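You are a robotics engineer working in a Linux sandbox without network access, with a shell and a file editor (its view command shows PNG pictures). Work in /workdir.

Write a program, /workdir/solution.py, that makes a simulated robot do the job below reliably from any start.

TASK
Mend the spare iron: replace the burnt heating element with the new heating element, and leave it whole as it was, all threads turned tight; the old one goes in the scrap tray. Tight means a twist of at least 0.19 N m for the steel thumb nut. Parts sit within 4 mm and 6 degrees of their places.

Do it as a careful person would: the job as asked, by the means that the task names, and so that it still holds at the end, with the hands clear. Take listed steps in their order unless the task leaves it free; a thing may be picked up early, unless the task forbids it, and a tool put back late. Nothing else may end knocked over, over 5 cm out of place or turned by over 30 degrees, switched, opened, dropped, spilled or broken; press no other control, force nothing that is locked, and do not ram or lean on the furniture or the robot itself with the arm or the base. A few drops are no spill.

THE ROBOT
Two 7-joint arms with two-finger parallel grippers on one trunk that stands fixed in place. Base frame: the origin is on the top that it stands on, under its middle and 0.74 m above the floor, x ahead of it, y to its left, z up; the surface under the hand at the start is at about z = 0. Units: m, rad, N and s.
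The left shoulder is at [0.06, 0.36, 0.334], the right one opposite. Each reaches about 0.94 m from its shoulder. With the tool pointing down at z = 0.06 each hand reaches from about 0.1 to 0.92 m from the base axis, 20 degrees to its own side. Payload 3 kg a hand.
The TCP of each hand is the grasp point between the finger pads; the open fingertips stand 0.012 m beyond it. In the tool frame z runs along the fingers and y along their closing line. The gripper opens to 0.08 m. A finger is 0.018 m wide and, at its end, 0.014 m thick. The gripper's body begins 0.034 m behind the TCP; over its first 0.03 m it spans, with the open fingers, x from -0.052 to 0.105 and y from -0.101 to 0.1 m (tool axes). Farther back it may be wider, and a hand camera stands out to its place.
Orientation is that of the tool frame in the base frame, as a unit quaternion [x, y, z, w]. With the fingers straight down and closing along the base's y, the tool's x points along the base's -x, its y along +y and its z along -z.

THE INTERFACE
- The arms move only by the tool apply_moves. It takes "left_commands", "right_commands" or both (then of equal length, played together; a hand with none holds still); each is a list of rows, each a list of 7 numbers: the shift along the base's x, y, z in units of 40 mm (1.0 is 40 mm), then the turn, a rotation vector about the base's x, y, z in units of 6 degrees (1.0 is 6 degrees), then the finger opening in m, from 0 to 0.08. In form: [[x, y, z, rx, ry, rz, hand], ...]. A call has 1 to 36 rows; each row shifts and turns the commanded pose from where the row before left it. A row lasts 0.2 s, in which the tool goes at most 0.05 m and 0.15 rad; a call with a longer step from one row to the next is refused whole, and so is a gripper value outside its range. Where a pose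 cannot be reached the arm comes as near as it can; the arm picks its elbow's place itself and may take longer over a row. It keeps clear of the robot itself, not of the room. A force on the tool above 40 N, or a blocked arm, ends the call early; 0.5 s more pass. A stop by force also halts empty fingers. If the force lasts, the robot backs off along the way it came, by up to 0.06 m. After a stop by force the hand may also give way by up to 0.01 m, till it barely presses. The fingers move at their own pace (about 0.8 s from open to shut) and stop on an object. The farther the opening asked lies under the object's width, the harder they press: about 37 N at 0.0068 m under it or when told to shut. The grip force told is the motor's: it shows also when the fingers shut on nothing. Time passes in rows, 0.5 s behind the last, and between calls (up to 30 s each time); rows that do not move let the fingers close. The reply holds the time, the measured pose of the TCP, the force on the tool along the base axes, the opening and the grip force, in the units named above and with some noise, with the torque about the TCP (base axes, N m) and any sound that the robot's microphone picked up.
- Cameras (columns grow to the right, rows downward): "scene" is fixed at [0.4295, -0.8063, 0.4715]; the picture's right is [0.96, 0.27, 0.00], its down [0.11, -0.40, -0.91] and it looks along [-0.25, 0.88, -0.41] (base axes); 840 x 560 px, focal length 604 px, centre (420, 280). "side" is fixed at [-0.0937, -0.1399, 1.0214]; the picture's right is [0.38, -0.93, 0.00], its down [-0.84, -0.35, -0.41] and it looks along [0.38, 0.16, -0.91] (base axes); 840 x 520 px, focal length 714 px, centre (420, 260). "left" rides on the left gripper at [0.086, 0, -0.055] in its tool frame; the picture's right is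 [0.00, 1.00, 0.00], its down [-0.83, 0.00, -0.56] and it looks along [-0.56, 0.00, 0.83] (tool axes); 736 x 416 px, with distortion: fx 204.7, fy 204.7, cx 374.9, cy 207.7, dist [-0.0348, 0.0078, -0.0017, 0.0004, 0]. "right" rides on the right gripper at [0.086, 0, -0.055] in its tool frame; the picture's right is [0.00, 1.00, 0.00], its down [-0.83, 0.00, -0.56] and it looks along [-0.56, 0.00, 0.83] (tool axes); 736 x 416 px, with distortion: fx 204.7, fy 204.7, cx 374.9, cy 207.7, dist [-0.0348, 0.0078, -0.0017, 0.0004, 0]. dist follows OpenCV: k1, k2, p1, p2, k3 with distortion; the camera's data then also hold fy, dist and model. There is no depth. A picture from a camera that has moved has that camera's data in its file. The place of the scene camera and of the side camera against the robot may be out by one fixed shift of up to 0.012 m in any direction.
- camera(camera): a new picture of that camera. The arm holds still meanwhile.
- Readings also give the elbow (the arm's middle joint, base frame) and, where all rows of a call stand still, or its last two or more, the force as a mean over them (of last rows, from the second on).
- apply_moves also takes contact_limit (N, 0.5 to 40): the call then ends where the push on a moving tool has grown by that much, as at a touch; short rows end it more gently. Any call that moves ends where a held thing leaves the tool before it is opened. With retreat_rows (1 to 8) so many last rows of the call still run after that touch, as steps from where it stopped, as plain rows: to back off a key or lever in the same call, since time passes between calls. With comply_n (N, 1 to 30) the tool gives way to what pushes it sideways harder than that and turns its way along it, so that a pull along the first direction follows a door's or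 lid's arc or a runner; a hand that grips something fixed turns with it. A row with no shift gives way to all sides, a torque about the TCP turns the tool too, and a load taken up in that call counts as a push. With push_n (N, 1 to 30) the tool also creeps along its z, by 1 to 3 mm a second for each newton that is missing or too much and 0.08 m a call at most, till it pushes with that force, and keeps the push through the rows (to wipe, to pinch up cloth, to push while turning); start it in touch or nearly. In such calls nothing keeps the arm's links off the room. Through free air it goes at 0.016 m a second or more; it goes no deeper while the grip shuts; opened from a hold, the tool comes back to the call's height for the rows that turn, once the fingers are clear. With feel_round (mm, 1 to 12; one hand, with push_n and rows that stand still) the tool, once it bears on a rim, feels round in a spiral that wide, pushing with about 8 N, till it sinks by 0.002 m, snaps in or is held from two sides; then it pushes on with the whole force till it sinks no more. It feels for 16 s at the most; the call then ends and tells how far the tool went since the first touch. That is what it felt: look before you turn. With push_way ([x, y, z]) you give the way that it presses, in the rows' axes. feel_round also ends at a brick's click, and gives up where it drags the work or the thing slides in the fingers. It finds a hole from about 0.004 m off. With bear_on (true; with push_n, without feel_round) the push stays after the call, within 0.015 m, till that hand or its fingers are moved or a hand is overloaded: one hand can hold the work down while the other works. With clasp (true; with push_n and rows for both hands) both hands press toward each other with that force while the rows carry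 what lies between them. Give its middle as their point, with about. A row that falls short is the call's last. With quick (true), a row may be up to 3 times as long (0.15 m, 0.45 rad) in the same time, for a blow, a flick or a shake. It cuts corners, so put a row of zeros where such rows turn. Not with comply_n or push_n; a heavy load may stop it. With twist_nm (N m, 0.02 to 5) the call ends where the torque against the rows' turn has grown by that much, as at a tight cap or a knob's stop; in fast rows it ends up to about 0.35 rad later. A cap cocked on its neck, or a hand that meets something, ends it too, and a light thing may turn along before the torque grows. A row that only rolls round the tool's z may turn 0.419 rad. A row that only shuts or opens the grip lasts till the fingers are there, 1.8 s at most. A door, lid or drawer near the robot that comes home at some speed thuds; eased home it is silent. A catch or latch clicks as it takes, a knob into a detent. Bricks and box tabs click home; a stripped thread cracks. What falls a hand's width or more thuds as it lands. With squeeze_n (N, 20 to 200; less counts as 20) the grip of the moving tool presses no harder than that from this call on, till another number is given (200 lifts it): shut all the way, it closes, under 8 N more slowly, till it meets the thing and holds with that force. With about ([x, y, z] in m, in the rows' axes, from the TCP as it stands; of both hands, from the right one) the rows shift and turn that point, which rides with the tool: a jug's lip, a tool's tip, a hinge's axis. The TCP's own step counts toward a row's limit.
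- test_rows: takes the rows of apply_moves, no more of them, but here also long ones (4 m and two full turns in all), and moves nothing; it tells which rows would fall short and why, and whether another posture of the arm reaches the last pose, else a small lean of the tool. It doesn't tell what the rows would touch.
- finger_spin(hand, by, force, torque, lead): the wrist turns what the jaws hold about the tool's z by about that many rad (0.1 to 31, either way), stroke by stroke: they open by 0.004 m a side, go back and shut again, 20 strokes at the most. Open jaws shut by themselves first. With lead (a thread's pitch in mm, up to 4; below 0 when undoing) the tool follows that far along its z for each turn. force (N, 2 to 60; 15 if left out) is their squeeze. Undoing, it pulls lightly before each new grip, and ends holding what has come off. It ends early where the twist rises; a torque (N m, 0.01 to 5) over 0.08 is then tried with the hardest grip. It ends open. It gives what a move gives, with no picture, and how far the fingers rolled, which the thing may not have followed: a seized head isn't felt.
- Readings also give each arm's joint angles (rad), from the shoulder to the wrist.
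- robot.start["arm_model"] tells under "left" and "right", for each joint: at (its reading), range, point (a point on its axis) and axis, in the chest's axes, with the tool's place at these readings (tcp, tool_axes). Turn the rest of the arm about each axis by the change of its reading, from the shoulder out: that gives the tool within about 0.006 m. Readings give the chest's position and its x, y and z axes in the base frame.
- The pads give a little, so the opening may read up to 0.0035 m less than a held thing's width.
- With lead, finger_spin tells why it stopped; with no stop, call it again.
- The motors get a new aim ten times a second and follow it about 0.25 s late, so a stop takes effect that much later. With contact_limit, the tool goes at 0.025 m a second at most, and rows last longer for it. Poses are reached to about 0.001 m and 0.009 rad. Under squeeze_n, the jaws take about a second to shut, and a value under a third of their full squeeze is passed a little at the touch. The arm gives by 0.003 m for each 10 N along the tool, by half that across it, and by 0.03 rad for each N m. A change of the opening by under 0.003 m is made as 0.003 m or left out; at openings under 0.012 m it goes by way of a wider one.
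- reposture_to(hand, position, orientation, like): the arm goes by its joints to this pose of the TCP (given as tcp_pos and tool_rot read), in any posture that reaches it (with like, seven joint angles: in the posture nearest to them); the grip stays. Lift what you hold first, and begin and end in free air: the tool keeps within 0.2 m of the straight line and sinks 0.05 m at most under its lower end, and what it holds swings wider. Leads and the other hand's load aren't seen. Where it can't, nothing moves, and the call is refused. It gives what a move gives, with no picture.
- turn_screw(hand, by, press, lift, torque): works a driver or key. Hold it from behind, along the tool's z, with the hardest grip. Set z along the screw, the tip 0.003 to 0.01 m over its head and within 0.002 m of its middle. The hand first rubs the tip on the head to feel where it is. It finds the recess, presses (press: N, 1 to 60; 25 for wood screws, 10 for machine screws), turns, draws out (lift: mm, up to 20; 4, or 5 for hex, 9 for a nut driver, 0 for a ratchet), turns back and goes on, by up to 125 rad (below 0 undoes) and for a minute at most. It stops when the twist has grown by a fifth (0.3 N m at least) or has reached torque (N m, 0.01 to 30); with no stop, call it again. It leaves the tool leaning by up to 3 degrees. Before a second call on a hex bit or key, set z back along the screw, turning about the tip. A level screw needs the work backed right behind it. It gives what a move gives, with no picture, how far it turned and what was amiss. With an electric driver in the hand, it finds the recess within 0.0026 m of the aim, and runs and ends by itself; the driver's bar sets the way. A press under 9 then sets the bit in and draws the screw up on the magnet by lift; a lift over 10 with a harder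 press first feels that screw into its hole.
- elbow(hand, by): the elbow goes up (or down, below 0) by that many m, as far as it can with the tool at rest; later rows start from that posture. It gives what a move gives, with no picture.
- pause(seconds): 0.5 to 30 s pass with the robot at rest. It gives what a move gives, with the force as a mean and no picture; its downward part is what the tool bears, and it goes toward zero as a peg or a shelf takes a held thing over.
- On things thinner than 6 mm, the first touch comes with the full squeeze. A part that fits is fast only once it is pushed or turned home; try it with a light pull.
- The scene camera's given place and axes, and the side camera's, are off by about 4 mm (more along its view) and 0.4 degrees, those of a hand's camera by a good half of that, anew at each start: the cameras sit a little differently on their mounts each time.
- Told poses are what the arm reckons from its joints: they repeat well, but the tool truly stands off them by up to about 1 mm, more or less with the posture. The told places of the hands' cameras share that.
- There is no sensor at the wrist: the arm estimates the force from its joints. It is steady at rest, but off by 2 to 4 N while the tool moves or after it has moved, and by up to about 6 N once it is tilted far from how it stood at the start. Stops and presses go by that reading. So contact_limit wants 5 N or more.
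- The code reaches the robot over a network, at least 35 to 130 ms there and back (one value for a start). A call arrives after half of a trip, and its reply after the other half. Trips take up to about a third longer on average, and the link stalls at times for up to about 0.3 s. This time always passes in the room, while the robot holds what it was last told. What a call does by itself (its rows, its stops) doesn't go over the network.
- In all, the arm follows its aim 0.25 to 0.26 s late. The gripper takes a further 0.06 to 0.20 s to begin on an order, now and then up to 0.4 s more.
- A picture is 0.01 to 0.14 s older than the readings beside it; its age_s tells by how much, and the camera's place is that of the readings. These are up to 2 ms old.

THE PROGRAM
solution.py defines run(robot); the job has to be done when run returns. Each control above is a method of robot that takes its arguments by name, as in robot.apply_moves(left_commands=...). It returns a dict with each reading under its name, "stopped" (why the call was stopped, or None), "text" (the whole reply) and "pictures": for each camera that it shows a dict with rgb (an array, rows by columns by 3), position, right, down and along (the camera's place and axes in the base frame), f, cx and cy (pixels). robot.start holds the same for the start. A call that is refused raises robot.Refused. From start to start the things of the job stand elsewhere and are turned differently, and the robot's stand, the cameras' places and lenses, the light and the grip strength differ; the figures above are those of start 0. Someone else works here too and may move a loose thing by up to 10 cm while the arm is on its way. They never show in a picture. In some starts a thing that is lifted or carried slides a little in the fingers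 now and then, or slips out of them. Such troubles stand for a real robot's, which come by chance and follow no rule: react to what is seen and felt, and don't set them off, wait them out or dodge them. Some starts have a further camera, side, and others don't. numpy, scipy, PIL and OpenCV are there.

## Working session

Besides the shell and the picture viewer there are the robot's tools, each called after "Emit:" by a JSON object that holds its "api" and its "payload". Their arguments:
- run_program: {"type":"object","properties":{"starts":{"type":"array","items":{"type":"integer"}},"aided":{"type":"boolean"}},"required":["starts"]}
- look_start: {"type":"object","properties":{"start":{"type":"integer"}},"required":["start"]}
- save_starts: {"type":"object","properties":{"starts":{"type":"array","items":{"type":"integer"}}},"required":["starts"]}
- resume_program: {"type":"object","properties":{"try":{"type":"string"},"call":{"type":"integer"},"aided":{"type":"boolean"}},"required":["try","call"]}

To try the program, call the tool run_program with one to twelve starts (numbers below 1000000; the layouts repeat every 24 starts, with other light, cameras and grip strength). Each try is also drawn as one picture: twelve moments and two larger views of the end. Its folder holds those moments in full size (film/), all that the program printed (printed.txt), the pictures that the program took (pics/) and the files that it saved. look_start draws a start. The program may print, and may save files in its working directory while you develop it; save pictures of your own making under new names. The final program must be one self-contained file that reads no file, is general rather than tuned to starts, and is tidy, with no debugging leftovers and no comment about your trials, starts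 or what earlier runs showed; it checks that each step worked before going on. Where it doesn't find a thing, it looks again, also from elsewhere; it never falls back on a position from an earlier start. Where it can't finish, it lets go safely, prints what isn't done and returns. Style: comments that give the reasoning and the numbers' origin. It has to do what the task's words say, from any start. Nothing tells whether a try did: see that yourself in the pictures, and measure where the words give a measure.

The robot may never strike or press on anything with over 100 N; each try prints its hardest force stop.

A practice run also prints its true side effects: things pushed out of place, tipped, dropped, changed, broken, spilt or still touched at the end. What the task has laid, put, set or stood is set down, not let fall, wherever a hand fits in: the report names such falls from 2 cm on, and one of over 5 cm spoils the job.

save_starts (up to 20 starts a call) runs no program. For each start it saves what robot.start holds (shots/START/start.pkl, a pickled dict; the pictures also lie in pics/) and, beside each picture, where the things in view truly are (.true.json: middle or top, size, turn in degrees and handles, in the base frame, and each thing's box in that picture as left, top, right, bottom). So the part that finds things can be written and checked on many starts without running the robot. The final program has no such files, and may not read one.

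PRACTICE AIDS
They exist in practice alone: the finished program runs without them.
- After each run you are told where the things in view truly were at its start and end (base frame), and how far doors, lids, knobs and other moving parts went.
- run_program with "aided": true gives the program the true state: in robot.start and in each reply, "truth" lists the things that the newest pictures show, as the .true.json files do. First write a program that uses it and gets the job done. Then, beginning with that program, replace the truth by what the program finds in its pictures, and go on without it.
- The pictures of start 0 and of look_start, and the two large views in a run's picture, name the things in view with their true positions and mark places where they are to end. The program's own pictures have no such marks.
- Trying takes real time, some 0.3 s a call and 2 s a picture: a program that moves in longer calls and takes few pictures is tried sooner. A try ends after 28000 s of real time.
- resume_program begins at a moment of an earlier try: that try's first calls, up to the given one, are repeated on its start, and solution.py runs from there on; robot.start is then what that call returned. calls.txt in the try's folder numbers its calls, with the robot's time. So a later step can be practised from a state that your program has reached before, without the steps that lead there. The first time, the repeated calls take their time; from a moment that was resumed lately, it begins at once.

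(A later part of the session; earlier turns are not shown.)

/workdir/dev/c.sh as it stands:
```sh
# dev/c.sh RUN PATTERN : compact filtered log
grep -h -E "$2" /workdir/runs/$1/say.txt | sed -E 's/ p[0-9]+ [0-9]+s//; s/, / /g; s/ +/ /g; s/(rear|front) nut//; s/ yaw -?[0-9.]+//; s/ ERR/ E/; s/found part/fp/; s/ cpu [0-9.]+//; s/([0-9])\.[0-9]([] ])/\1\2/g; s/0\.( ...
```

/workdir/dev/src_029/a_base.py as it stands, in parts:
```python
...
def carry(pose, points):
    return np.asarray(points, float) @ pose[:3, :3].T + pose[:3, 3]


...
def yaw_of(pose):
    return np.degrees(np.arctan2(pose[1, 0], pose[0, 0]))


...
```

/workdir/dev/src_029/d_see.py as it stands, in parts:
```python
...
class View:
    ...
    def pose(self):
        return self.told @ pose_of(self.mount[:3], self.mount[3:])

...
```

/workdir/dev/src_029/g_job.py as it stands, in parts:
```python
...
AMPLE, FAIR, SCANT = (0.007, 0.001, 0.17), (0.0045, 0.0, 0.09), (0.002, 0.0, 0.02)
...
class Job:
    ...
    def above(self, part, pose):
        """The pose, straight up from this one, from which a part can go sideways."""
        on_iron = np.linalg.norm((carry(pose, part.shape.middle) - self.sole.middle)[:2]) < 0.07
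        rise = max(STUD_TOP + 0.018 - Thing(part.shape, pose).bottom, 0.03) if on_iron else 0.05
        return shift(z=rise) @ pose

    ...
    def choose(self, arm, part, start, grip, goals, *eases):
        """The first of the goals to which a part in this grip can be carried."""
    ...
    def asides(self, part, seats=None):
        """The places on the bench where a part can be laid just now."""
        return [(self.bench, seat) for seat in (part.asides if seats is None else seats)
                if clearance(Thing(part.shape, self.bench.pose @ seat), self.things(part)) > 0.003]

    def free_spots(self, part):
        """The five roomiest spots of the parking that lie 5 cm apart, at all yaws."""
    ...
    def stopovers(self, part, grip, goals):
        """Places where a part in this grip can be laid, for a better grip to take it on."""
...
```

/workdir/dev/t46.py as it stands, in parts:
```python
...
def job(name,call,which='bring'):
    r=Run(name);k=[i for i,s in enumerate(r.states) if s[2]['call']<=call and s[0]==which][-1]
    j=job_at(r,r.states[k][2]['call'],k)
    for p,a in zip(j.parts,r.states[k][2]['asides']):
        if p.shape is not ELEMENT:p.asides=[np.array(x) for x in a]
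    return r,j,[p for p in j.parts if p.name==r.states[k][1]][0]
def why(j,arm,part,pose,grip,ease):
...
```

Emit:
{"api": "run_program", "payload": {"starts": [4,8,10,12,5,24,26,28,29,32,33,36], "aided": true}}

```text
start 4: the program ran to its end; ended at 1531 s after 387 calls; force stops 0; side effects: none; picture: runs/029_start4/film.png
truly, at the start (base frame, m): heating element middle [0.272, -0.273, 0.019], turned -160.0 degrees; iron cover middle [0.235, -0.047, 0.044], turned -90.0 degrees; iron handle middle [0.235, -0.041, 0.089], turned -90.0 degrees; steel thumb nut middle [0.235, 0.008, 0.134], turned -90.0 degrees; steel thumb nut middle [0.235, -0.09, 0.134], turned -90.0 degrees; scrap top [0.263, 0.222, 0.004], turned -85.0 degrees; spare iron leaflet middle [0.512, 0.009, 0.133], turned -85.0 degrees; scrap tray middle [0.263, 0.222, 0.015], turned -85.0 degrees; spare part board middle [0.304, -0.317, 0.004], turned -89.0 degrees; spare iron sole middle [0.235, -0.05, 0.074], turned -90.0 degrees; olive t-shirt middle [0.373, -0.546, 0.049], its own corners (two of the hem, then the upper outer ends) [[0.39, -0.625, 0.006], [0.361, -0.53, 0.005], [0.481, -0.617, 0.017], [0.317, -0.61, 0.005]], the middle of its top edge [0.41, -0.463, 0.011], 11% lying open; repair mat middle [0.235, -0.05, 0.008], turned -90.0 degrees
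truly, at the end (base frame, m): heating element middle [0.272, -0.273, 0.019], turned -160.0 degrees; iron cover middle [0.235, -0.046, 0.044], turned -90.0 degrees; iron handle middle [0.235, -0.04, 0.089], turned -90.0 degrees; steel thumb nut middle [0.537, 0.375, 0.012], turned -58.0 degrees; steel thumb nut middle [0.235, -0.089, 0.134], turned -90.0 degrees; scrap top [0.263, 0.222, 0.004], turned -85.0 degrees; olive t-shirt middle [0.373, -0.546, 0.049], its own corners (two of the hem, then the upper outer ends) [[0.39, -0.625, 0.006], [0.361, -0.53, 0.005], [0.481, -0.617, 0.017], [0.317, -0.61, 0.005]], the middle of its top edge [0.41, -0.463, 0.011], 11% lying open; tee tub middle [0.39, -0.545, 0.04], turned -90.0 degrees; pressing cloth middle [0.168, -0.563, 0.023], its own corners [[0.121, -0.641, 0.026], [0.22, -0.636, 0.01], [0.213, -0.489, 0.03], [0.079, -0.504, 0.029]], 31% lying open; cloth dish middle [0.17, -0.57, 0.013], turned -90.0 degrees; scrap tray middle [0.263, 0.222, 0.015], turned -85.0 degrees; spare part board middle [0.304, -0.317, 0.004], turned -89.0 degrees; door lever middle [0.672, 0.762, 0.281], turned to -0.0 degrees (shut 0.0, open 40.0); spare iron leaflet middle [0.512, 0.009, 0.133], turned -85.0 degrees
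truly, parts that move: door lever turns from 0 (shut) to 40 (open) degrees: -0 at the start, -0 to -0 on the way, -0 at the end
The iron is not mended: the rear nut can be taken by neither hand as it seems to lie, after too many mishaps.
[387 p122 1530s] END cpu 579 real 2421

start 8: the program ran to its end; ended at 2695 s after 730 calls; force stops 0; side effects: none; picture: runs/029_start8/film.png
truly, at the start (base frame, m): heating element middle [0.234, -0.344, 0.019], turned -151.0 degrees; iron cover middle [0.235, -0.097, 0.044], turned -90.0 degrees; iron handle middle [0.235, -0.091, 0.089], turned -90.0 degrees; steel thumb nut middle [0.235, -0.042, 0.134], turned -90.0 degrees; steel thumb nut middle [0.235, -0.14, 0.134], turned -90.0 degrees; scrap top [0.268, 0.196, 0.004], turned -79.0 degrees; spare iron leaflet middle [0.5, -0.114, 0.133], turned -90.0 degrees; spare iron sole middle [0.235, -0.1, 0.074], turned -90.0 degrees; repair mat middle [0.235, -0.1, 0.008], turned -90.0 degrees; olive t-shirt middle [0.373, -0.596, 0.049], its own corners (two of the hem, then the upper outer ends) [[0.39, -0.675, 0.006], [0.361, -0.58, 0.005], [0.481, -0.667, 0.017], [0.317, -0.66, 0.005]], the middle of its top edge [0.41, -0.513, 0.011], 11% lying open; scrap tray middle [0.268, 0.196, 0.015], turned -79.0 degrees; tee tub middle [0.39, -0.595, 0.04], turned -90.0 degrees; spare part board middle [0.297, -0.358, 0.004], turned -79.0 degrees
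truly, at the end (base frame, m): heating element middle [0.234, -0.344, 0.019], turned -151.0 degrees; iron cover middle [0.234, -0.097, 0.044], turned -89.0 degrees; iron handle middle [0.512, 0.101, 0.025], turned -60.0 degrees; steel thumb nut middle [0.492, 0.365, 0.009], turned -72.0 degrees; steel thumb nut middle [0.568, 0.289, 0.009], turned -67.0 degrees; scrap top [0.268, 0.196, 0.004], turned -79.0 degrees; olive t-shirt middle [0.373, -0.596, 0.049], its own corners (two of the hem, then the upper outer ends) [[0.39, -0.675, 0.006], [0.361, -0.58, 0.005], [0.481, -0.667, 0.017], [0.317, -0.66, 0.005]], the middle of its top edge [0.41, -0.513, 0.011], 11% lying open; tee tub middle [0.39, -0.595, 0.04], turned -90.0 degrees; spare iron leaflet middle [0.504, -0.115, 0.133], turned -91.0 degrees; pressing cloth middle [0.168, -0.613, 0.023], its own corners [[0.121, -0.691, 0.026], [0.22, -0.686, 0.01], [0.213, -0.539, 0.03], [0.079, -0.554, 0.029]], 31% lying open; cloth dish middle [0.17, -0.62, 0.013], turned -90.0 degrees; scrap tray middle [0.268, 0.196, 0.015], turned -79.0 degrees; spare part board middle [0.297, -0.358, 0.004], turned -79.0 degrees; spare iron sole middle [0.234, -0.1, 0.075], turned -89.0 degrees; repair mat middle [0.235, -0.1, 0.008], turned -90.0 degrees
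truly, parts that move: door lever turns from 0 (shut) to 40 (open) degrees: -0 at the start, -0 to -0 on the way, -0 at the end
The iron is not mended: the handle can be taken by neither hand as it seems to lie, after too many mishaps.
[730 p222 2695s] END cpu 957 real 4063

start 10: the program ran to its end; ended at 2091 s after 626 calls; force stops 0; side effects: none; picture: runs/029_start10/film.png
truly, at the start (base frame, m): heating element middle [0.378, -0.287, 0.016], turned -86.0 degrees; iron cover middle [0.235, -0.097, 0.044], turned -90.0 degrees; iron handle middle [0.235, -0.091, 0.089], turned -90.0 degrees; steel thumb nut middle [0.235, -0.042, 0.134], turned -90.0 degrees; steel thumb nut middle [0.235, -0.14, 0.134], turned -90.0 degrees; scrap top [0.316, 0.186, 0.004], turned -105.0 degrees; spare iron leaflet middle [0.535, -0.1, 0.133], turned -90.0 degrees; scrap tray middle [0.316, 0.186, 0.015], turned -105.0 degrees; spare iron sole middle [0.235, -0.1, 0.074], turned -90.0 degrees; repair mat middle [0.235, -0.1, 0.008], turned -90.0 degrees; spare part board middle [0.315, -0.36, 0.004], turned -90.0 degrees; olive t-shirt middle [0.373, -0.596, 0.049], its own corners (two of the hem, then the upper outer ends) [[0.39, -0.675, 0.006], [0.361, -0.58, 0.005], [0.481, -0.667, 0.017], [0.317, -0.66, 0.005]], the middle of its top edge [0.41, -0.513, 0.011], 11% lying open; tee tub middle [0.39, -0.595, 0.04], turned -90.0 degrees
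truly, at the end (base frame, m): heating element middle [0.378, -0.287, 0.016], turned -86.0 degrees; iron cover middle [0.234, -0.096, 0.044], turned -90.0 degrees; iron handle middle [0.234, -0.091, 0.089], turned -90.0 degrees; steel thumb nut middle [0.489, 0.364, 0.009], turned -93.0 degrees; steel thumb nut middle [0.616, 0.175, 0.009], turned -30.0 degrees; scrap top [0.316, 0.186, 0.004], turned -105.0 degrees; olive t-shirt middle [0.373, -0.596, 0.049], its own corners (two of the hem, then the upper outer ends) [[0.39, -0.675, 0.006], [0.361, -0.58, 0.005], [0.481, -0.667, 0.017], [0.317, -0.66, 0.005]], the middle of its top edge [0.41, -0.513, 0.011], 11% lying open; tee tub middle [0.39, -0.595, 0.04], turned -90.0 degrees; pressing cloth middle [0.168, -0.613, 0.023], its own corners [[0.121, -0.691, 0.026], [0.22, -0.686, 0.01], [0.213, -0.539, 0.03], [0.079, -0.554, 0.029]], 31% lying open; scrap tray middle [0.316, 0.186, 0.015], turned -105.0 degrees; cloth dish middle [0.17, -0.62, 0.013], turned -90.0 degrees; spare iron leaflet middle [0.538, -0.108, 0.133], turned -91.0 degrees; spare part board middle [0.315, -0.36, 0.004], turned -90.0 degrees
The iron is not mended: the front nut can be taken by neither hand as it seems to lie, after too many mishaps.
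[626 p181 2091s] END cpu 498 real 3234

start 12: the program ran to its end; ended at 2801 s after 860 calls; force stops 0; side effects: none; picture: runs/029_start12/film.png
truly, at the start (base frame, m): heating element middle [0.278, -0.325, 0.019], turned -56.0 degrees; iron cover middle [0.235, -0.047, 0.044], turned -90.0 degrees; iron handle middle [0.235, -0.041, 0.089], turned -90.0 degrees; steel thumb nut middle [0.235, 0.008, 0.134], turned -90.0 degrees; steel thumb nut middle [0.235, -0.09, 0.134], turned -90.0 degrees; scrap top [0.325, 0.269, 0.004], turned -101.0 degrees; spare iron leaflet middle [0.502, -0.138, 0.133], turned -87.0 degrees; spare part board middle [0.303, -0.308, 0.004], turned -97.0 degrees; scrap tray middle [0.325, 0.269, 0.015], turned -101.0 degrees; spare iron sole middle [0.235, -0.05, 0.074], turned -90.0 degrees; olive t-shirt middle [0.373, -0.546, 0.049], its own corners (two of the hem, then the upper outer ends) [[0.39, -0.625, 0.006], [0.361, -0.53, 0.005], [0.481, -0.617, 0.017], [0.317, -0.61, 0.005]], the middle of its top edge [0.41, -0.463, 0.011], 11% lying open
truly, at the end (base frame, m): heating element middle [0.235, -0.038, 0.029], turned -92.0 degrees; iron cover middle [0.235, -0.049, 0.044], turned -90.0 degrees; iron handle middle [0.234, -0.042, 0.089], turned -90.0 degrees; steel thumb nut middle [0.235, 0.007, 0.134], turned 126.0 degrees; steel thumb nut middle [0.235, -0.091, 0.134], turned 145.0 degrees; burnt heating element middle [0.322, 0.255, 0.015], turned -101.0 degrees; scrap top [0.325, 0.269, 0.004], turned -101.0 degrees; spare iron sole middle [0.235, -0.051, 0.074], turned -90.0 degrees; repair mat middle [0.235, -0.05, 0.008], turned -90.0 degrees; olive t-shirt middle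 [0.373, -0.546, 0.049], its own corners (two of the hem, then the upper outer ends) [[0.39, -0.625, 0.006], [0.361, -0.53, 0.005], [0.481, -0.617, 0.017], [0.317, -0.61, 0.005]], the middle of its top edge [0.41, -0.463, 0.011], 11% lying open; tee tub middle [0.39, -0.545, 0.04], turned -90.0 degrees; spare iron leaflet middle [0.502, -0.138, 0.133], turned -87.0 degrees; pressing cloth middle [0.168, -0.563, 0.023], its own corners [[0.121, -0.641, 0.026], [0.22, -0.636, 0.01], [0.213, -0.489, 0.03], [0.079, -0.504, 0.029]], 31% lying open; cloth dish middle [0.17, -0.57, 0.013], turned -90.0 degrees; spare part board middle [0.303, -0.308, 0.004], turned -97.0 degrees; scrap tray middle [0.325, 0.269, 0.015], turned -101.0 degrees
truly, parts that move: door lever turns from 0 (shut) to 40 (open) degrees: -0 at the start, -0 to -0 on the way, -0 at the end
The iron is not mended: the cover does not sit in its place.
[860 p221 2801s] END cpu 266 real 4780

start 5: the program ran to its end; ended at 1863 s after 603 calls; force stops 0; side effects: none; picture: runs/029_start5/film.png
truly, at the start (base frame, m): heating element middle [0.352, -0.385, 0.019], turned -88.0 degrees; iron cover middle [0.335, -0.097, 0.044], turned -90.0 degrees; iron handle middle [0.335, -0.091, 0.089], turned -90.0 degrees; steel thumb nut middle [0.335, -0.042, 0.134], turned -90.0 degrees; steel thumb nut middle [0.335, -0.14, 0.134], turned -90.0 degrees; scrap top [0.396, 0.179, 0.004], turned -84.0 degrees; spare iron leaflet middle [0.597, -0.071, 0.133], turned -89.0 degrees; scrap tray middle [0.396, 0.179, 0.015], turned -84.0 degrees; spare part board middle [0.398, -0.357, 0.004], turned -79.0 degrees; olive t-shirt middle [0.472, -0.596, 0.049], its own corners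 (two of the hem, then the upper outer ends) [[0.49, -0.675, 0.006], [0.461, -0.58, 0.005], [0.581, -0.667, 0.017], [0.416, -0.66, 0.005]], the middle of its top edge [0.51, -0.513, 0.011], 11% lying open; spare iron sole middle [0.335, -0.1, 0.074], turned -90.0 degrees; tee tub middle [0.49, -0.595, 0.04], turned -90.0 degrees; repair mat middle [0.335, -0.1, 0.008], turned -90.0 degrees
truly, at the end (base frame, m): heating element middle [0.334, -0.086, 0.029], turned -89.0 degrees; iron cover middle [0.334, -0.096, 0.044], turned -90.0 degrees; iron handle middle [0.334, -0.09, 0.089], turned -90.0 degrees; steel thumb nut middle [0.334, -0.041, 0.134], turned -125.0 degrees; steel thumb nut middle [0.335, -0.139, 0.134], turned -13.0 degrees; burnt heating element middle [0.398, 0.165, 0.015], turned -84.0 degrees; scrap top [0.396, 0.179, 0.004], turned -84.0 degrees; olive t-shirt middle [0.472, -0.596, 0.049], its own corners (two of the hem, then the upper outer ends) [[0.49, -0.675, 0.006], [0.461, -0.58, 0.005], [0.581, -0.667, 0.017], [0.416, -0.66, 0.005]], the middle of its top edge [0.51, -0.513, 0.011], 11% lying open; pressing cloth middle [0.267, -0.613, 0.023], its own corners [[0.22, -0.691, 0.026], [0.32, -0.686, 0.01], [0.313, -0.539, 0.03], [0.179, -0.554, 0.029]], 31% lying open; tee tub middle [0.49, -0.595, 0.04], turned -90.0 degrees; cloth dish middle [0.27, -0.62, 0.013], turned -90.0 degrees; spare part board middle [0.398, -0.357, 0.004], turned -79.0 degrees
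[603 p149 1863s] END cpu 118 real 3054

start 24: the program ran to its end; ended at 2357 s after 731 calls; force stops 0; side effects: none; picture: runs/029_start24/film.png
truly, at the start (base frame, m): heating element middle [0.257, -0.294, 0.019], turned 140.0 degrees; iron cover middle [0.235, -0.047, 0.044], turned -90.0 degrees; iron handle middle [0.235, -0.041, 0.089], turned -90.0 degrees; steel thumb nut middle [0.235, 0.008, 0.134], turned -90.0 degrees; steel thumb nut middle [0.235, -0.09, 0.134], turned -90.0 degrees; scrap top [0.274, 0.247, 0.004], turned -108.0 degrees; spare iron leaflet middle [0.516, -0.062, 0.133], turned -89.0 degrees; spare part board middle [0.291, -0.321, 0.004], turned -92.0 degrees; scrap tray middle [0.274, 0.247, 0.015], turned -108.0 degrees; olive t-shirt middle [0.373, -0.546, 0.049], its own corners (two of the hem, then the upper outer ends) [[0.39, -0.625, 0.006], [0.361, -0.53, 0.005], [0.481, -0.617, 0.017], [0.317, -0.61, 0.005]], the middle of its top edge [0.41, -0.463, 0.011], 11% lying open; spare iron sole middle [0.235, -0.05, 0.074], turned -90.0 degrees; tee tub middle [0.39, -0.545, 0.04], turned -90.0 degrees
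truly, at the end (base frame, m): heating element middle [0.235, -0.036, 0.029], turned -91.0 degrees; iron cover middle [0.234, -0.045, 0.044], turned -91.0 degrees; iron handle middle [0.235, -0.039, 0.089], turned -91.0 degrees; steel thumb nut middle [0.235, 0.01, 0.134], turned 6.0 degrees; steel thumb nut middle [0.234, -0.088, 0.134], turned 2.0 degrees; burnt heating element middle [0.27, 0.235, 0.015], turned -108.0 degrees; scrap top [0.274, 0.247, 0.004], turned -108.0 degrees; olive t-shirt middle [0.373, -0.546, 0.049], its own corners (two of the hem, then the upper outer ends) [[0.39, -0.625, 0.006], [0.361, -0.53, 0.005], [0.481, -0.617, 0.017], [0.317, -0.61, 0.005]], the middle of its top edge [0.41, -0.463, 0.011], 11% lying open; tee tub middle [0.39, -0.545, 0.04], turned -90.0 degrees; pressing cloth middle [0.168, -0.563, 0.023], its own corners [[0.121, -0.641, 0.026], [0.22, -0.636, 0.01], [0.213, -0.489, 0.03], [0.079, -0.504, 0.029]], 31% lying open; cloth dish middle [0.17, -0.57, 0.013], turned -90.0 degrees; spare part board middle [0.291, -0.321, 0.004], turned -92.0 degrees
[731 p171 2356s] END cpu 163 real 3974

start 26: the program ran to its end; ended at 1753 s after 499 calls; force stops 0; side effects: none; picture: runs/029_start26/film.png
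truly, at the start (base frame, m): heating element middle [0.346, -0.301, 0.019], turned 67.0 degrees; iron cover middle [0.285, -0.047, 0.044], turned -90.0 degrees; iron handle middle [0.285, -0.041, 0.089], turned -90.0 degrees; steel thumb nut middle [0.285, 0.008, 0.134], turned -90.0 degrees; steel thumb nut middle [0.285, -0.09, 0.134], turned -90.0 degrees; scrap top [0.343, 0.261, 0.004], turned -111.0 degrees; spare iron leaflet middle [0.585, -0.05, 0.133], turned -90.0 degrees; olive t-shirt middle [0.422, -0.546, 0.049], its own corners (two of the hem, then the upper outer ends) [[0.44, -0.625, 0.006], [0.411, -0.53, 0.005], [0.531, -0.617, 0.017], [0.366, -0.61, 0.005]], the middle of its top edge [0.46, -0.463, 0.011], 11% lying open; spare part board middle [0.322, -0.309, 0.004], turned -98.0 degrees; scrap tray middle [0.343, 0.261, 0.015], turned -111.0 degrees; tee tub middle [0.44, -0.545, 0.04], turned -90.0 degrees; spare iron sole middle [0.285, -0.05, 0.074], turned -90.0 degrees; repair mat middle [0.285, -0.05, 0.008], turned -90.0 degrees
truly, at the end (base frame, m): heating element middle [0.283, -0.039, 0.029], turned -90.0 degrees; iron cover middle [0.583, 0.296, 0.026], turned -135.0 degrees; iron handle middle [0.375, 0.477, 0.037], turned 0.0 degrees; steel thumb nut middle [0.434, 0.103, 0.009], turned 161.0 degrees; steel thumb nut middle [0.495, 0.373, 0.009], turned 51.0 degrees; burnt heating element middle [0.339, 0.248, 0.015], turned -111.0 degrees; scrap top [0.343, 0.261, 0.004], turned -111.0 degrees; olive t-shirt middle [0.422, -0.546, 0.049], its own corners (two of the hem, then the upper outer ends) [[0.44, -0.625, 0.006], [0.411, -0.53, 0.005], [0.531, -0.617, 0.017], [0.366, -0.61, 0.005]], the middle of its top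 edge [0.46, -0.463, 0.011], 11% lying open; tee tub middle [0.44, -0.545, 0.04], turned -90.0 degrees; pressing cloth middle [0.217, -0.563, 0.023], its own corners [[0.17, -0.641, 0.026], [0.27, -0.636, 0.01], [0.263, -0.489, 0.03], [0.129, -0.504, 0.029]], 31% lying open; cloth dish middle [0.22, -0.57, 0.013], turned -90.0 degrees; scrap tray middle [0.343, 0.261, 0.015], turned -111.0 degrees; spare iron leaflet middle [0.585, -0.05, 0.133], turned -90.0 degrees; spare part board middle [0.322, -0.309, 0.004], turned -98.0 degrees
The iron is not mended: the cover can be taken by neither hand as it seems to lie, after too many mishaps.
[499 p136 1752s] END cpu 275 real 2811

start 28: the program ran to its end; ended at 2165 s after 713 calls; force stops 0; side effects: none; picture: runs/029_start28/film.png
truly, at the start (base frame, m): heating element middle [0.272, -0.273, 0.019], turned -160.0 degrees; iron cover middle [0.235, -0.047, 0.044], turned -90.0 degrees; iron handle middle [0.235, -0.041, 0.089], turned -90.0 degrees; steel thumb nut middle [0.235, 0.008, 0.134], turned -90.0 degrees; steel thumb nut middle [0.235, -0.09, 0.134], turned -90.0 degrees; scrap top [0.263, 0.222, 0.004], turned -85.0 degrees; spare iron leaflet middle [0.512, 0.009, 0.133], turned -85.0 degrees; scrap tray middle [0.263, 0.222, 0.015], turned -85.0 degrees; spare part board middle [0.304, -0.317, 0.004], turned -89.0 degrees; spare iron sole middle [0.235, -0.05, 0.074], turned -90.0 degrees; repair mat middle [0.235, -0.05, 0.008], turned -90.0 degrees
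truly, at the end (base frame, m): heating element middle [0.234, -0.035, 0.029], turned -90.0 degrees; iron cover middle [0.235, -0.043, 0.044], turned -90.0 degrees; iron handle middle [0.234, -0.037, 0.089], turned -89.0 degrees; steel thumb nut middle [0.234, 0.011, 0.134], turned 166.0 degrees; steel thumb nut middle [0.235, -0.087, 0.134], turned -19.0 degrees; burnt heating element middle [0.263, 0.221, 0.015], turned -85.0 degrees; scrap top [0.263, 0.222, 0.004], turned -85.0 degrees; olive t-shirt middle [0.373, -0.546, 0.049], its own corners (two of the hem, then the upper outer ends) [[0.39, -0.625, 0.006], [0.361, -0.53, 0.005], [0.481, -0.617, 0.017], [0.317, -0.61, 0.005]], the middle of its top edge [0.41, -0.463, 0.011], 11% lying open; tee tub middle [0.39, -0.545, 0.04], turned -90.0 degrees; pressing cloth middle [0.168, -0.563, 0.023], its own corners [[0.121, -0.641, 0.026], [0.22, -0.636, 0.01], [0.213, -0.489, 0.03], [0.079, -0.504, 0.029]], 31% lying open; cloth dish middle [0.17, -0.57, 0.013], turned -90.0 degrees; spare part board middle [0.304, -0.317, 0.004], turned -89.0 degrees; door lever middle [0.672, 0.762, 0.281], turned to -0.0 degrees (shut 0.0, open 40.0)
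truly, parts that move: door lever turns from 0 (shut) to 40 (open) degrees: -0 at the start, -0 to -0 on the way, -0 at the end
[713 p170 2165s] END cpu 151 real 3574

start 29: the program ran to its end; ended at 2082 s after 647 calls; force stops 0; side effects: none; picture: runs/029_start29/film.png
truly, at the start (base frame, m): heating element middle [0.352, -0.384, 0.019], turned -88.0 degrees; iron cover middle [0.335, -0.097, 0.044], turned -90.0 degrees; iron handle middle [0.335, -0.091, 0.089], turned -90.0 degrees; steel thumb nut middle [0.335, -0.042, 0.134], turned -90.0 degrees; steel thumb nut middle [0.335, -0.14, 0.134], turned -90.0 degrees; scrap top [0.396, 0.179, 0.004], turned -84.0 degrees; spare iron leaflet middle [0.597, -0.071, 0.133], turned -89.0 degrees; spare part board middle [0.399, -0.357, 0.004], turned -79.0 degrees; scrap tray middle [0.396, 0.179, 0.015], turned -84.0 degrees; spare iron sole middle [0.335, -0.1, 0.074], turned -90.0 degrees; repair mat middle [0.335, -0.1, 0.008], turned -90.0 degrees; olive t-shirt middle [0.473, -0.596, 0.049], its own corners (two of the hem, then the upper outer ends) [[0.49, -0.675, 0.006], [0.461, -0.58, 0.005], [0.581, -0.667, 0.017], [0.417, -0.66, 0.005]], the middle of its top edge [0.51, -0.513, 0.011], 11% lying open; tee tub middle [0.49, -0.595, 0.04], turned -90.0 degrees
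truly, at the end (base frame, m): heating element middle [0.333, -0.087, 0.029], turned -91.0 degrees; iron cover middle [0.334, -0.097, 0.044], turned -91.0 degrees; iron handle middle [0.333, -0.091, 0.089], turned -91.0 degrees; steel thumb nut middle [0.334, -0.042, 0.134], turned -109.0 degrees; steel thumb nut middle [0.333, -0.14, 0.134], turned 55.0 degrees; burnt heating element middle [0.398, 0.166, 0.015], turned -84.0 degrees; scrap top [0.396, 0.179, 0.004], turned -84.0 degrees; olive t-shirt middle [0.473, -0.596, 0.049], its own corners (two of the hem, then the upper outer ends) [[0.49, -0.675, 0.006], [0.461, -0.58, 0.005], [0.581, -0.667, 0.017], [0.417, -0.66, 0.005]], the middle of its top edge [0.51, -0.513, 0.011], 11% lying open; pressing cloth middle [0.268, -0.613, 0.023], its own corners [[0.221, -0.691, 0.026], [0.32, -0.686, 0.01], [0.313, -0.538, 0.03], [0.179, -0.554, 0.029]], 31% lying open; tee tub middle [0.49, -0.595, 0.04], turned -90.0 degrees; cloth dish middle [0.27, -0.62, 0.013], turned -90.0 degrees; spare part board middle [0.399, -0.357, 0.004], turned -79.0 degrees
[647 p161 2082s] END cpu 141 real 3523

start 32: the program ran to its end; ended at 2089 s after 624 calls; force stops 0; side effects: none; picture: runs/029_start32/film.png
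truly, at the start (base frame, m): heating element middle [0.234, -0.344, 0.019], turned -151.0 degrees; iron cover middle [0.235, -0.097, 0.044], turned -90.0 degrees; iron handle middle [0.235, -0.091, 0.089], turned -90.0 degrees; steel thumb nut middle [0.235, -0.042, 0.134], turned -90.0 degrees; steel thumb nut middle [0.235, -0.14, 0.134], turned -90.0 degrees; scrap top [0.268, 0.196, 0.004], turned -79.0 degrees; spare iron leaflet middle [0.5, -0.114, 0.133], turned -90.0 degrees; spare part board middle [0.297, -0.358, 0.004], turned -79.0 degrees; olive t-shirt middle [0.373, -0.596, 0.049], its own corners (two of the hem, then the upper outer ends) [[0.39, -0.675, 0.006], [0.361, -0.58, 0.005], [0.481, -0.667, 0.017], [0.317, -0.66, 0.005]], the middle of its top edge [0.41, -0.513, 0.011], 11% lying open; tee tub middle [0.39, -0.595, 0.04], turned -90.0 degrees; scrap tray middle [0.268, 0.196, 0.015], turned -79.0 degrees; spare iron sole middle [0.235, -0.1, 0.074], turned -90.0 degrees; repair mat middle [0.235, -0.1, 0.008], turned -90.0 degrees
truly, at the end (base frame, m): heating element middle [0.234, -0.087, 0.029], turned -91.0 degrees; iron cover middle [0.234, -0.096, 0.044], turned -91.0 degrees; iron handle middle [0.234, -0.09, 0.089], turned -91.0 degrees; steel thumb nut middle [0.235, -0.041, 0.134], turned 86.0 degrees; steel thumb nut middle [0.233, -0.139, 0.134], turned 19.0 degrees; burnt heating element middle [0.27, 0.182, 0.015], turned -79.0 degrees; scrap top [0.268, 0.196, 0.004], turned -79.0 degrees; olive t-shirt middle [0.373, -0.596, 0.049], its own corners (two of the hem, then the upper outer ends) [[0.39, -0.675, 0.006], [0.361, -0.58, 0.005], [0.481, -0.667, 0.017], [0.317, -0.66, 0.005]], the middle of its top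 edge [0.41, -0.513, 0.011], 11% lying open; tee tub middle [0.39, -0.595, 0.04], turned -90.0 degrees; pressing cloth middle [0.168, -0.613, 0.023], its own corners [[0.121, -0.691, 0.026], [0.22, -0.686, 0.01], [0.213, -0.539, 0.03], [0.079, -0.554, 0.029]], 31% lying open; cloth dish middle [0.17, -0.62, 0.013], turned -90.0 degrees; spare part board middle [0.297, -0.358, 0.004], turned -79.0 degrees
[624 p152 2089s] END cpu 115 real 3551

start 33: the program ran to its end; ended at 2532 s after 705 calls; force stops 0; side effects: none; picture: runs/029_start33/film.png
truly, at the start (base frame, m): heating element middle [0.309, -0.298, 0.019], turned -176.0 degrees; iron cover middle [0.235, -0.097, 0.044], turned -90.0 degrees; iron handle middle [0.235, -0.091, 0.089], turned -90.0 degrees; steel thumb nut middle [0.235, -0.042, 0.134], turned -90.0 degrees; steel thumb nut middle [0.235, -0.14, 0.134], turned -90.0 degrees; scrap top [0.279, 0.185, 0.004], turned -89.0 degrees; scrap tray middle [0.279, 0.185, 0.015], turned -89.0 degrees; spare iron leaflet middle [0.512, -0.187, 0.133], turned -91.0 degrees; spare iron sole middle [0.235, -0.1, 0.074], turned -90.0 degrees; olive t-shirt middle [0.373, -0.596, 0.049], its own corners (two of the hem, then the upper outer ends) [[0.39, -0.675, 0.006], [0.361, -0.58, 0.005], [0.481, -0.667, 0.017], [0.317, -0.66, 0.005]], the middle of its top edge [0.41, -0.513, 0.011], 11% lying open; repair mat middle [0.235, -0.1, 0.008], turned -90.0 degrees; tee tub middle [0.39, -0.595, 0.04], turned -90.0 degrees; spare part board middle [0.315, -0.36, 0.004], turned -90.0 degrees
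truly, at the end (base frame, m): heating element middle [0.233, -0.087, 0.029], turned -91.0 degrees; iron cover middle [0.234, -0.097, 0.044], turned -92.0 degrees; iron handle middle [0.233, -0.091, 0.089], turned -91.0 degrees; steel thumb nut middle [0.235, -0.042, 0.134], turned 99.0 degrees; steel thumb nut middle [0.232, -0.14, 0.134], turned 55.0 degrees; burnt heating element middle [0.28, 0.172, 0.015], turned -89.0 degrees; scrap top [0.279, 0.185, 0.004], turned -89.0 degrees; olive t-shirt middle [0.373, -0.596, 0.049], its own corners (two of the hem, then the upper outer ends) [[0.39, -0.675, 0.006], [0.361, -0.58, 0.005], [0.481, -0.667, 0.017], [0.317, -0.66, 0.005]], the middle of its top edge [0.41, -0.513, 0.011], 11% lying open; tee tub middle [0.39, -0.595, 0.04], turned -90.0 degrees; pressing cloth middle [0.168, -0.613, 0.023], its own corners [[0.121, -0.691, 0.026], [0.22, -0.686, 0.01], [0.213, -0.539, 0.03], [0.079, -0.554, 0.029]], 31% lying open; cloth dish middle [0.17, -0.62, 0.013], turned -90.0 degrees; spare part board middle [0.315, -0.36, 0.004], turned -90.0 degrees; door lever middle [0.672, 0.712, 0.281], turned to -0.0 degrees (shut 0.0, open 40.0)
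truly, parts that move: door lever turns from 0 (shut) to 40 (open) degrees: -0 at the start, -0 to -0 on the way, -0 at the end
[705 p176 2532s] END cpu 189 real 4286

start 36: the program ran to its end; ended at 2134 s after 665 calls; force stops 0; side effects: none; picture: runs/029_start36/film.png
truly, at the start (base frame, m): heating element middle [0.278, -0.325, 0.019], turned -56.0 degrees; iron cover middle [0.235, -0.047, 0.044], turned -90.0 degrees; iron handle middle [0.235, -0.041, 0.089], turned -90.0 degrees; steel thumb nut middle [0.235, 0.008, 0.134], turned -90.0 degrees; steel thumb nut middle [0.235, -0.09, 0.134], turned -90.0 degrees; scrap top [0.325, 0.269, 0.004], turned -101.0 degrees; spare iron leaflet middle [0.502, -0.138, 0.133], turned -87.0 degrees; spare part board middle [0.303, -0.308, 0.004], turned -97.0 degrees; olive t-shirt middle [0.373, -0.546, 0.049], its own corners (two of the hem, then the upper outer ends) [[0.39, -0.625, 0.006], [0.361, -0.53, 0.005], [0.481, -0.617, 0.017], [0.317, -0.61, 0.005]], the middle of its top edge [0.41, -0.463, 0.011], 11% lying open; tee tub middle [0.39, -0.545, 0.04], turned -90.0 degrees; scrap tray middle [0.325, 0.269, 0.015], turned -101.0 degrees; spare iron sole middle [0.235, -0.05, 0.074], turned -90.0 degrees; repair mat middle [0.235, -0.05, 0.008], turned -90.0 degrees
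truly, at the end (base frame, m): heating element middle [0.233, -0.035, 0.029], turned -91.0 degrees; iron cover middle [0.234, -0.044, 0.044], turned -91.0 degrees; iron handle middle [0.234, -0.038, 0.089], turned -91.0 degrees; steel thumb nut middle [0.234, 0.011, 0.134], turned 162.0 degrees; steel thumb nut middle [0.233, -0.087, 0.134], turned -39.0 degrees; burnt heating element middle [0.322, 0.256, 0.015], turned -101.0 degrees; scrap top [0.325, 0.269, 0.004], turned -101.0 degrees; olive t-shirt middle [0.373, -0.546, 0.049], its own corners (two of the hem, then the upper outer ends) [[0.39, -0.625, 0.006], [0.361, -0.53, 0.005], [0.481, -0.617, 0.017], [0.317, -0.61, 0.005]], the middle of its top edge [0.41, -0.463, 0.011], 11% lying open; tee tub middle [0.39, -0.545, 0.04], turned -90.0 degrees; pressing cloth middle [0.168, -0.563, 0.023], its own corners [[0.121, -0.641, 0.026], [0.22, -0.636, 0.01], [0.213, -0.489, 0.03], [0.079, -0.504, 0.029]], 31% lying open; cloth dish middle [0.17, -0.57, 0.013], turned -90.0 degrees; spare part board middle [0.303, -0.308, 0.004], turned -97.0 degrees; scrap tray middle [0.325, 0.269, 0.015], turned -101.0 degrees
truly, parts that move: door lever turns from 0 (shut) to 40 (open) degrees: -0 at the start, -0 to -0 on the way, -0 at the end
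[665 p156 2134s] END cpu 128 real 3648
```

```bash
cd /workdir; for s in 4 8 10 12 26; do mkdir -p dev/data/029_start$s; cp -r runs/029_start$s/pics dev/data/029_start$s/; done; W=150 sh dev/c.sh 029_start26 'cover|!!' | tail -42 | head -24; echo; W=150 sh dev/c.sh 029_start12 'track|!!' | tail -8
```

```text
[427] == bring cover
[427] !! plan: Astray the cover can be taken by neither hand as it seems to lie
[427] == recover cover
[434] fp cover 0:.65 52:.00 90:.00 180:.00 at [583 295 27] tilt 0 E [0 -0 1] 0.0
[434] == bring cover
[434] !! plan: Astray the cover can be taken by neither hand as it seems to lie
[434] == recover cover
[441] fp cover 0:.61 52:.00 90:.00 180:.00 at [584 296 26] tilt 0 E [1 0 0] 0.1
[441] == bring cover
[441] !! plan: Astray the cover can be taken by neither hand as it seems to lie
[441] == recover cover
[448] fp cover 0:.63 52:.00 90:.00 180:.00 at [583 296 28] tilt 0 E [0 0 2] 0.4
[448] == bring cover
[448] !! plan: Astray the cover can be taken by neither hand as it seems to lie
[448] == recover cover
[455] fp cover 0:.64 52:.00 90:.00 180:.00 at [584 296 26] tilt 0 E [1 0 0] -0.3
[455] == bring cover
[455] !! plan: Astray the cover can be taken by neither hand as it seems to lie
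[455] == recover cover
[462] fp cover 0:.63 52:.00 90:.00 180:.00 at [584 295 26] tilt 0 E [1 -0 0] 0.3
[462] == bring cover
[462] !! plan: Astray the cover can be taken by neither hand as it seems to lie
[462] == recover cover
[469] fp cover 0:.61 52:.00 90:.00 180:.00 at [584 296 26] tilt 0 E [1 0 0] 1.1

[824] track  n1 m .84 s 216 at [235 -90 134] tilt 0 E [0 0 0]
[827] track  n2 m .77 s 311 at [235 -90 134] tilt 0 E [0 0 0]
[853] track  n1 m .74 s 211 at [234 -91 134] tilt 0 E [-0 -0 0]
[858] track sole n2 m .89 s 231 at [234 -51 78] tilt 0 E [-0 -0 4] -0.2
[858] track cover n2 m .64 s 539 at [230 -47 44] tilt 0 E [-4 1 0] -0.1
[858] track handle n2 m .70 s 525 at [234 -41 89] tilt 0 E [0 0 0] -0.6
[858] track  n2 m .75 s 229 at [235 7 134] tilt 0 E [0 0 0]
[858] track  n2 m .81 s 197 at [234 -91 134] tilt 0 E [-0 -0 0]
```

```bash
cd /workdir; for s in 4 10; do echo "-- $s"; W=135 sh dev/c.sh 029_start$s 'DROP|found part (rear|front)|rejected|plan .*nut|!!|set_down' | awk '/neither/{n++; if(n>2) exit} {print}'; done
```

```text
-- 4
[29] plan  left grip [0]
[149] DROPPED  lean -30 from [.458 .41 .042]
[149] !! bring: Astray the  is not in the fingers
[156] rejected 0:.11 52:.12 90:.13 180:.10
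[163] fp  0:.53 52:.50 90:.71 180:.51 at [537 375 12] tilt 90 E [0 0 0] Ttilt 90
[163] !! plan: Astray the  can be taken by neither hand as it seems to lie
[172] fp  0:.51 52:.53 90:.65 180:.53 at [536 376 13] tilt 84 E [-0 1 1] Ttilt 90
[172] !! plan: Astray the  can be taken by neither hand as it seems to lie
[179] fp  0:.52 52:.56 90:.71 180:.48 at [536 375 12] tilt 90 E [-0 0 0] Ttilt 90
-- 10
[30] plan  left grip [0]
[114] DROPPED  lean -39 from [.522 .238 .05 ]
[114] !! bring: Astray the  is not in the fingers
[122] rejected 0:.34 52:.51 90:.37 180:.40
[131] fp  0:.73 52:.49 90:.47 180:.50 at [526 220 8] tilt 0 E [0 0 -0]
[131] plan  left grip [6]
[147] set_down  -> True over home 0 tilt 0
[154] fp  0:.72 52:.46 90:.45 180:.46 at [489 363 8] tilt 0 E [0 -0 -0]
[154] plan  left grip [0]
[221] DROPPED  lean 27 from [.474 .201 .045]
[221] !! bring: Astray the  is not in the fingers
[230] rejected 0:.11 52:.14 90:.14 180:.11
[235] fp  0:.53 52:.57 90:.59 180:.51 at [426 266 11] tilt 90 E [3 1 -0] Ttilt 90
[235] plan  left grip [104]
[250] set_down  -> True over home -0 tilt 90
[259] fp  0:.53 52:.53 90:.71 180:.56 at [518 228 12] tilt 90 E [-0 -0 0] Ttilt 90
[259] plan  left grip [39]
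[275] set_down  -> True over home 0 tilt 12
[282] fp  0:.84 52:.48 90:.43 180:.45 at [519 230 8] tilt 0 E [0 -0 -0]
[282] plan  left grip [0]
[298] DROPPED  lean -32 from [.474 .194 .053]
[298] !! bring: Astray the  is not in the fingers
[307] fp  0:.59 52:.59 90:.65 180:.52 at [469 164 12] tilt 90 E [1 0 0] Ttilt 90
[307] plan  left grip [107]
[325] set_down  -> True over home -0 tilt 90
[332] fp  0:.57 52:.55 90:.69 180:.53 at [520 226 12] tilt 90 E [0 -0 0] Ttilt 90
[332] plan  left grip [39]
[351] set_down  -> True over home 1 tilt 12
[360] fp  0:.75 52:.48 90:.45 180:.52 at [519 229 8] tilt 0 E [-0 0 -0]
[360] plan  left grip [0]
[376] DROPPED  lean -27 from [.522 .228 .065]
[376] !! bring: Astray the  is not in the fingers
[383] rejected 0:.17 52:.17 90:.15 180:.15
[388] fp  0:.70 52:.58 90:.62 180:.59 at [616 174 8] tilt 0 E [0 -0 -0]
[388] !! plan: Astray the  can be taken by neither hand as it seems to lie
[397] fp  0:.74 52:.59 90:.58 180:.59 at [610 178 16] tilt 0 E [-5 3 7]
[397] !! plan: Astray the  can be taken by neither hand as it seems to lie
[406] fp  0:.72 52:.65 90:.68 180:.54 at [608 175 16] tilt 0 E [-7 0 7]
```

```bash
cd /workdir/dev; export OMP_NUM_THREADS=1; W=140 sh c.sh 029_start26 'cover|!!' | awk '/neither/{n++; if(n>1) exit} {print}' | tail -14; cat > t52.py <<'E'
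from t46 import *
import collections
for name,call in (('029_start26',434),('029_start4',163),('029_start10',388),('029_start8',728)):
    r,j,part=job(name,call)
    print(name,part.name,part.middle,'axis',part.pose[:3,2],'yaw',round(yaw_of(part.pose)),'bench',j.bench.pose[:3,3],'leaflet',j.leaflet.pose[:3,3],'aside',carry(j.bench.pose@part.asides[0],part.shape.middle))
    gs=part.grips+part.makeshifts
    for arm in (j.left,j.right):
        w=[why(j,arm,part,part.pose,g,SCANT) for g in gs]
        print('  ',arm.side,w if len(w)<8 else dict(collections.Counter(w)),[(i,round(gs[i].slant)) for i,x in enumerate(w) if x=='OK'])
E
python3 t52.py
```

```text
[261] weigh cover m .65 c .66 s 1054 w .031 slid [-0 -0 0] [-0 0 -0] at [524 268 76] tilt 0 E [0 1 1] 0.3
[264] set_down cover -> True over home 0 tilt 0
[267] track cover n1 m .60 s 1049 at [525 266 26] tilt 0 E [0 0 0] -0.4
[305] calibrated right [-1 3. 1] [.03 .02 0 ] mat .97 sole .88  .67 front nut .68 handle .67 cover .73 burnt element .77 new element .00 mat
[384] == bring cover
[384] plan cover left grip [0]
[390] !! track: Astray the cover is not where it was
[390] == recover cover
[399] fp cover 0:.61 52:.00 90:.00 180:.00 at [584 296 26] tilt 0 E [1 0 0] -0.2
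[399] == bring cover
[399] !! plan: Astray the cover can be taken by neither hand as it seems to lie
[399] == recover cover
[406] fp cover 0:.63 52:.00 90:.00 180:.00 at [584 296 26] tilt 0 E [1 0 0] 0.2
[406] == bring cover
029_start26 cover [0.584 0.296 0.027] axis [-0.003  0.006  1.   ] yaw -45 bench [ 0.285 -0.048  0.   ] leaflet [ 0.585 -0.049  0.   ] aside [0.525 0.267 0.026]
   left ['tall', 'tall', 'tall', 'tall'] []
   right ['noik', 'noik', 'noik', 'noik'] []
029_start4 rear nut [0.537 0.376 0.013] axis [ 0.847  0.532 -0.   ] yaw 27 bench [ 0.236 -0.05   0.   ] leaflet [0.513 0.011 0.   ] aside [0.416 0.49  0.009]
   left {'floor': 159, 'tall': 25, 'q7': 2, 'OK': 3, 'q6': 1} [(120, 90), (121, 90), (125, 90)]
   right {'floor': 159, 'noik': 30, 'q3': 1} []
029_start10 front nut [0.617 0.175 0.008] axis [ 0. -0.  1.] yaw 0 bench [ 0.234 -0.102  0.   ] leaflet [ 0.537 -0.098  0.   ] aside [0.444 0.318 0.009]
   left {'tall': 42, 'q7': 3, 'floor': 143, 'q6': 2} []
   right {'tall': 32, 'q7': 2, 'noik': 10, 'floor': 143, 'q3': 1, 'q6': 2} []
029_start8 handle [0.512 0.101 0.027] axis [-0.85  -0.492 -0.188] yaw -173 bench [ 0.238 -0.1    0.   ] leaflet [ 0.502 -0.112  0.   ] aside [0.403 0.38  0.037]
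   left {'floor': 14, 'q6': 8, 'leaflet': 4} []
   right {'floor': 14, 'q6': 7, 'q7': 1, 'leaflet': 4} []
```

```bash
cd /workdir/dev; export OMP_NUM_THREADS=1; cat > t53.py <<'E'
from t46 import *
import collections
r,j,part=job('029_start4',163)
gs=part.grips+part.makeshifts;goals=j.asides(part);arm=j.left
print('tray',j.tray.pose[:3,3],'spots',[(j.bench.pose@s)[:2,3].round(3).tolist() for s in j.free_spots(part)[::8]])
for i in (120,121,125):
    g=gs[i];so=j.stopovers(part,g,goals);high=j.above(part,part.pose)@g.pose
    print(i,len(so),collections.Counter(why(j,arm,part,b.pose@s,g,SCANT) for b,s in so),bool(j.choose(arm,part,high,g,so,SCANT)))
    for b,s in so[:40:8]: print('    ',(b.pose@s)[:3,3],(b.pose@s)[:3,2])
E
python3 t53.py; cd ..; grep -h -A14 "is not where it was" runs/02[4-9]*/say.txt | grep -E "not where|found" | sed -E 's/ p[0-9]+ [0-9]+s//; s/ 0:.* at / at /' | cut -c1-110 | grep -v "nut" | head -30
```

```text
tray [ 0.265  0.224 -0.   ] spots [[0.461, 0.415], [0.521, 0.415], [0.431, 0.355], [0.401, 0.43], [0.416, 0.295]]
120 113 Counter({'floor': 113}) False
     [ 0.416  0.49  -0.126] [0. 0. 1.]
     [ 0.627  0.415 -0.07 ] [-0.788  0.     0.616]
     [ 0.401  0.536 -0.07 ] [-0.    -0.788  0.616]
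     [ 0.416  0.401 -0.07 ] [-0.    -0.788  0.616]
     [ 0.577  0.415 -0.055] [-0.866  0.     0.5  ]
121 113 Counter({'floor': 113}) False
     [ 0.416  0.49  -0.126] [0. 0. 1.]
     [ 0.595  0.49  -0.07 ] [-0.557 -0.557  0.616]
     [ 0.401  0.324 -0.07 ] [0.    0.788 0.616]
     [ 0.522  0.295 -0.07 ] [-0.788  0.     0.616]
     [ 0.543  0.497 -0.055] [-0.612 -0.612  0.5  ]
125 153 Counter({'floor': 153}) False
     [ 0.416  0.49  -0.126] [0. 0. 1.]
     [ 0.386  0.34  -0.07 ] [0.557 0.557 0.616]
     [ 0.446  0.34  -0.07 ] [0.557 0.557 0.616]
     [ 0.401  0.324 -0.07 ] [0.    0.788 0.616]
     [ 0.416  0.189 -0.07 ] [0.    0.788 0.616]
[330] !! track: Astray the cover is not where it was
[334] found cover at [522.8, 285.7, 28.3] yaw -58.7 tilt 0.0 ERR [2.8, 1.7, 2.3] 1.3
[351] !! track: Astray the sole is not where it was
[363] found sole at [235.0, -100.2, 79.1] yaw 0.2 tilt 0.1 ERR [-0.0, -0.2, 4.1] 0.2
[305] !! track: Astray the scrap tray is not where it was
[307] found scrap tray at [303.0, 191.0, 14.6] yaw -12.5 tilt 0.0 ERR [0.0, 0.0, -0.4] -0.5
[761] !! track: Astray the cover is not where it was
[769] found part cover at [527.0, 207.5, 26.3] yaw -45.6 tilt 0.0 ERR [1.0, 0.5, 0.3] -0.6
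[304] !! track: Astray the scrap tray is not where it was
[306] found scrap tray at [273.7, 283.5, 14.6] yaw 5.4 tilt 0.0 ERR [0.7, 0.5, -0.4] -0.6
[390] !! track: Astray the cover is not where it was
[399] found part cover at [584.3, 296.6, 26.5] yaw -45.2 tilt 0.0 ERR [1.3, 0.6, 0.5] -0.2
[406] found part cover at [584.5, 296.4, 26.4] yaw -44.8 tilt 0.0 ERR [1.5, 0.4, 0.4] 0.2
[413] found part cover at [584.5, 296.2, 26.4] yaw -44.7 tilt 0.0 ERR [1.5, 0.2, 0.4] 0.3
[374] !! track: Astray the handle is not where it was
[382] found part handle at [559.2, 402.5, 37.0] yaw 59.6 tilt 0.0 ERR [0.2, 0.5, 0.0] 0.6
```

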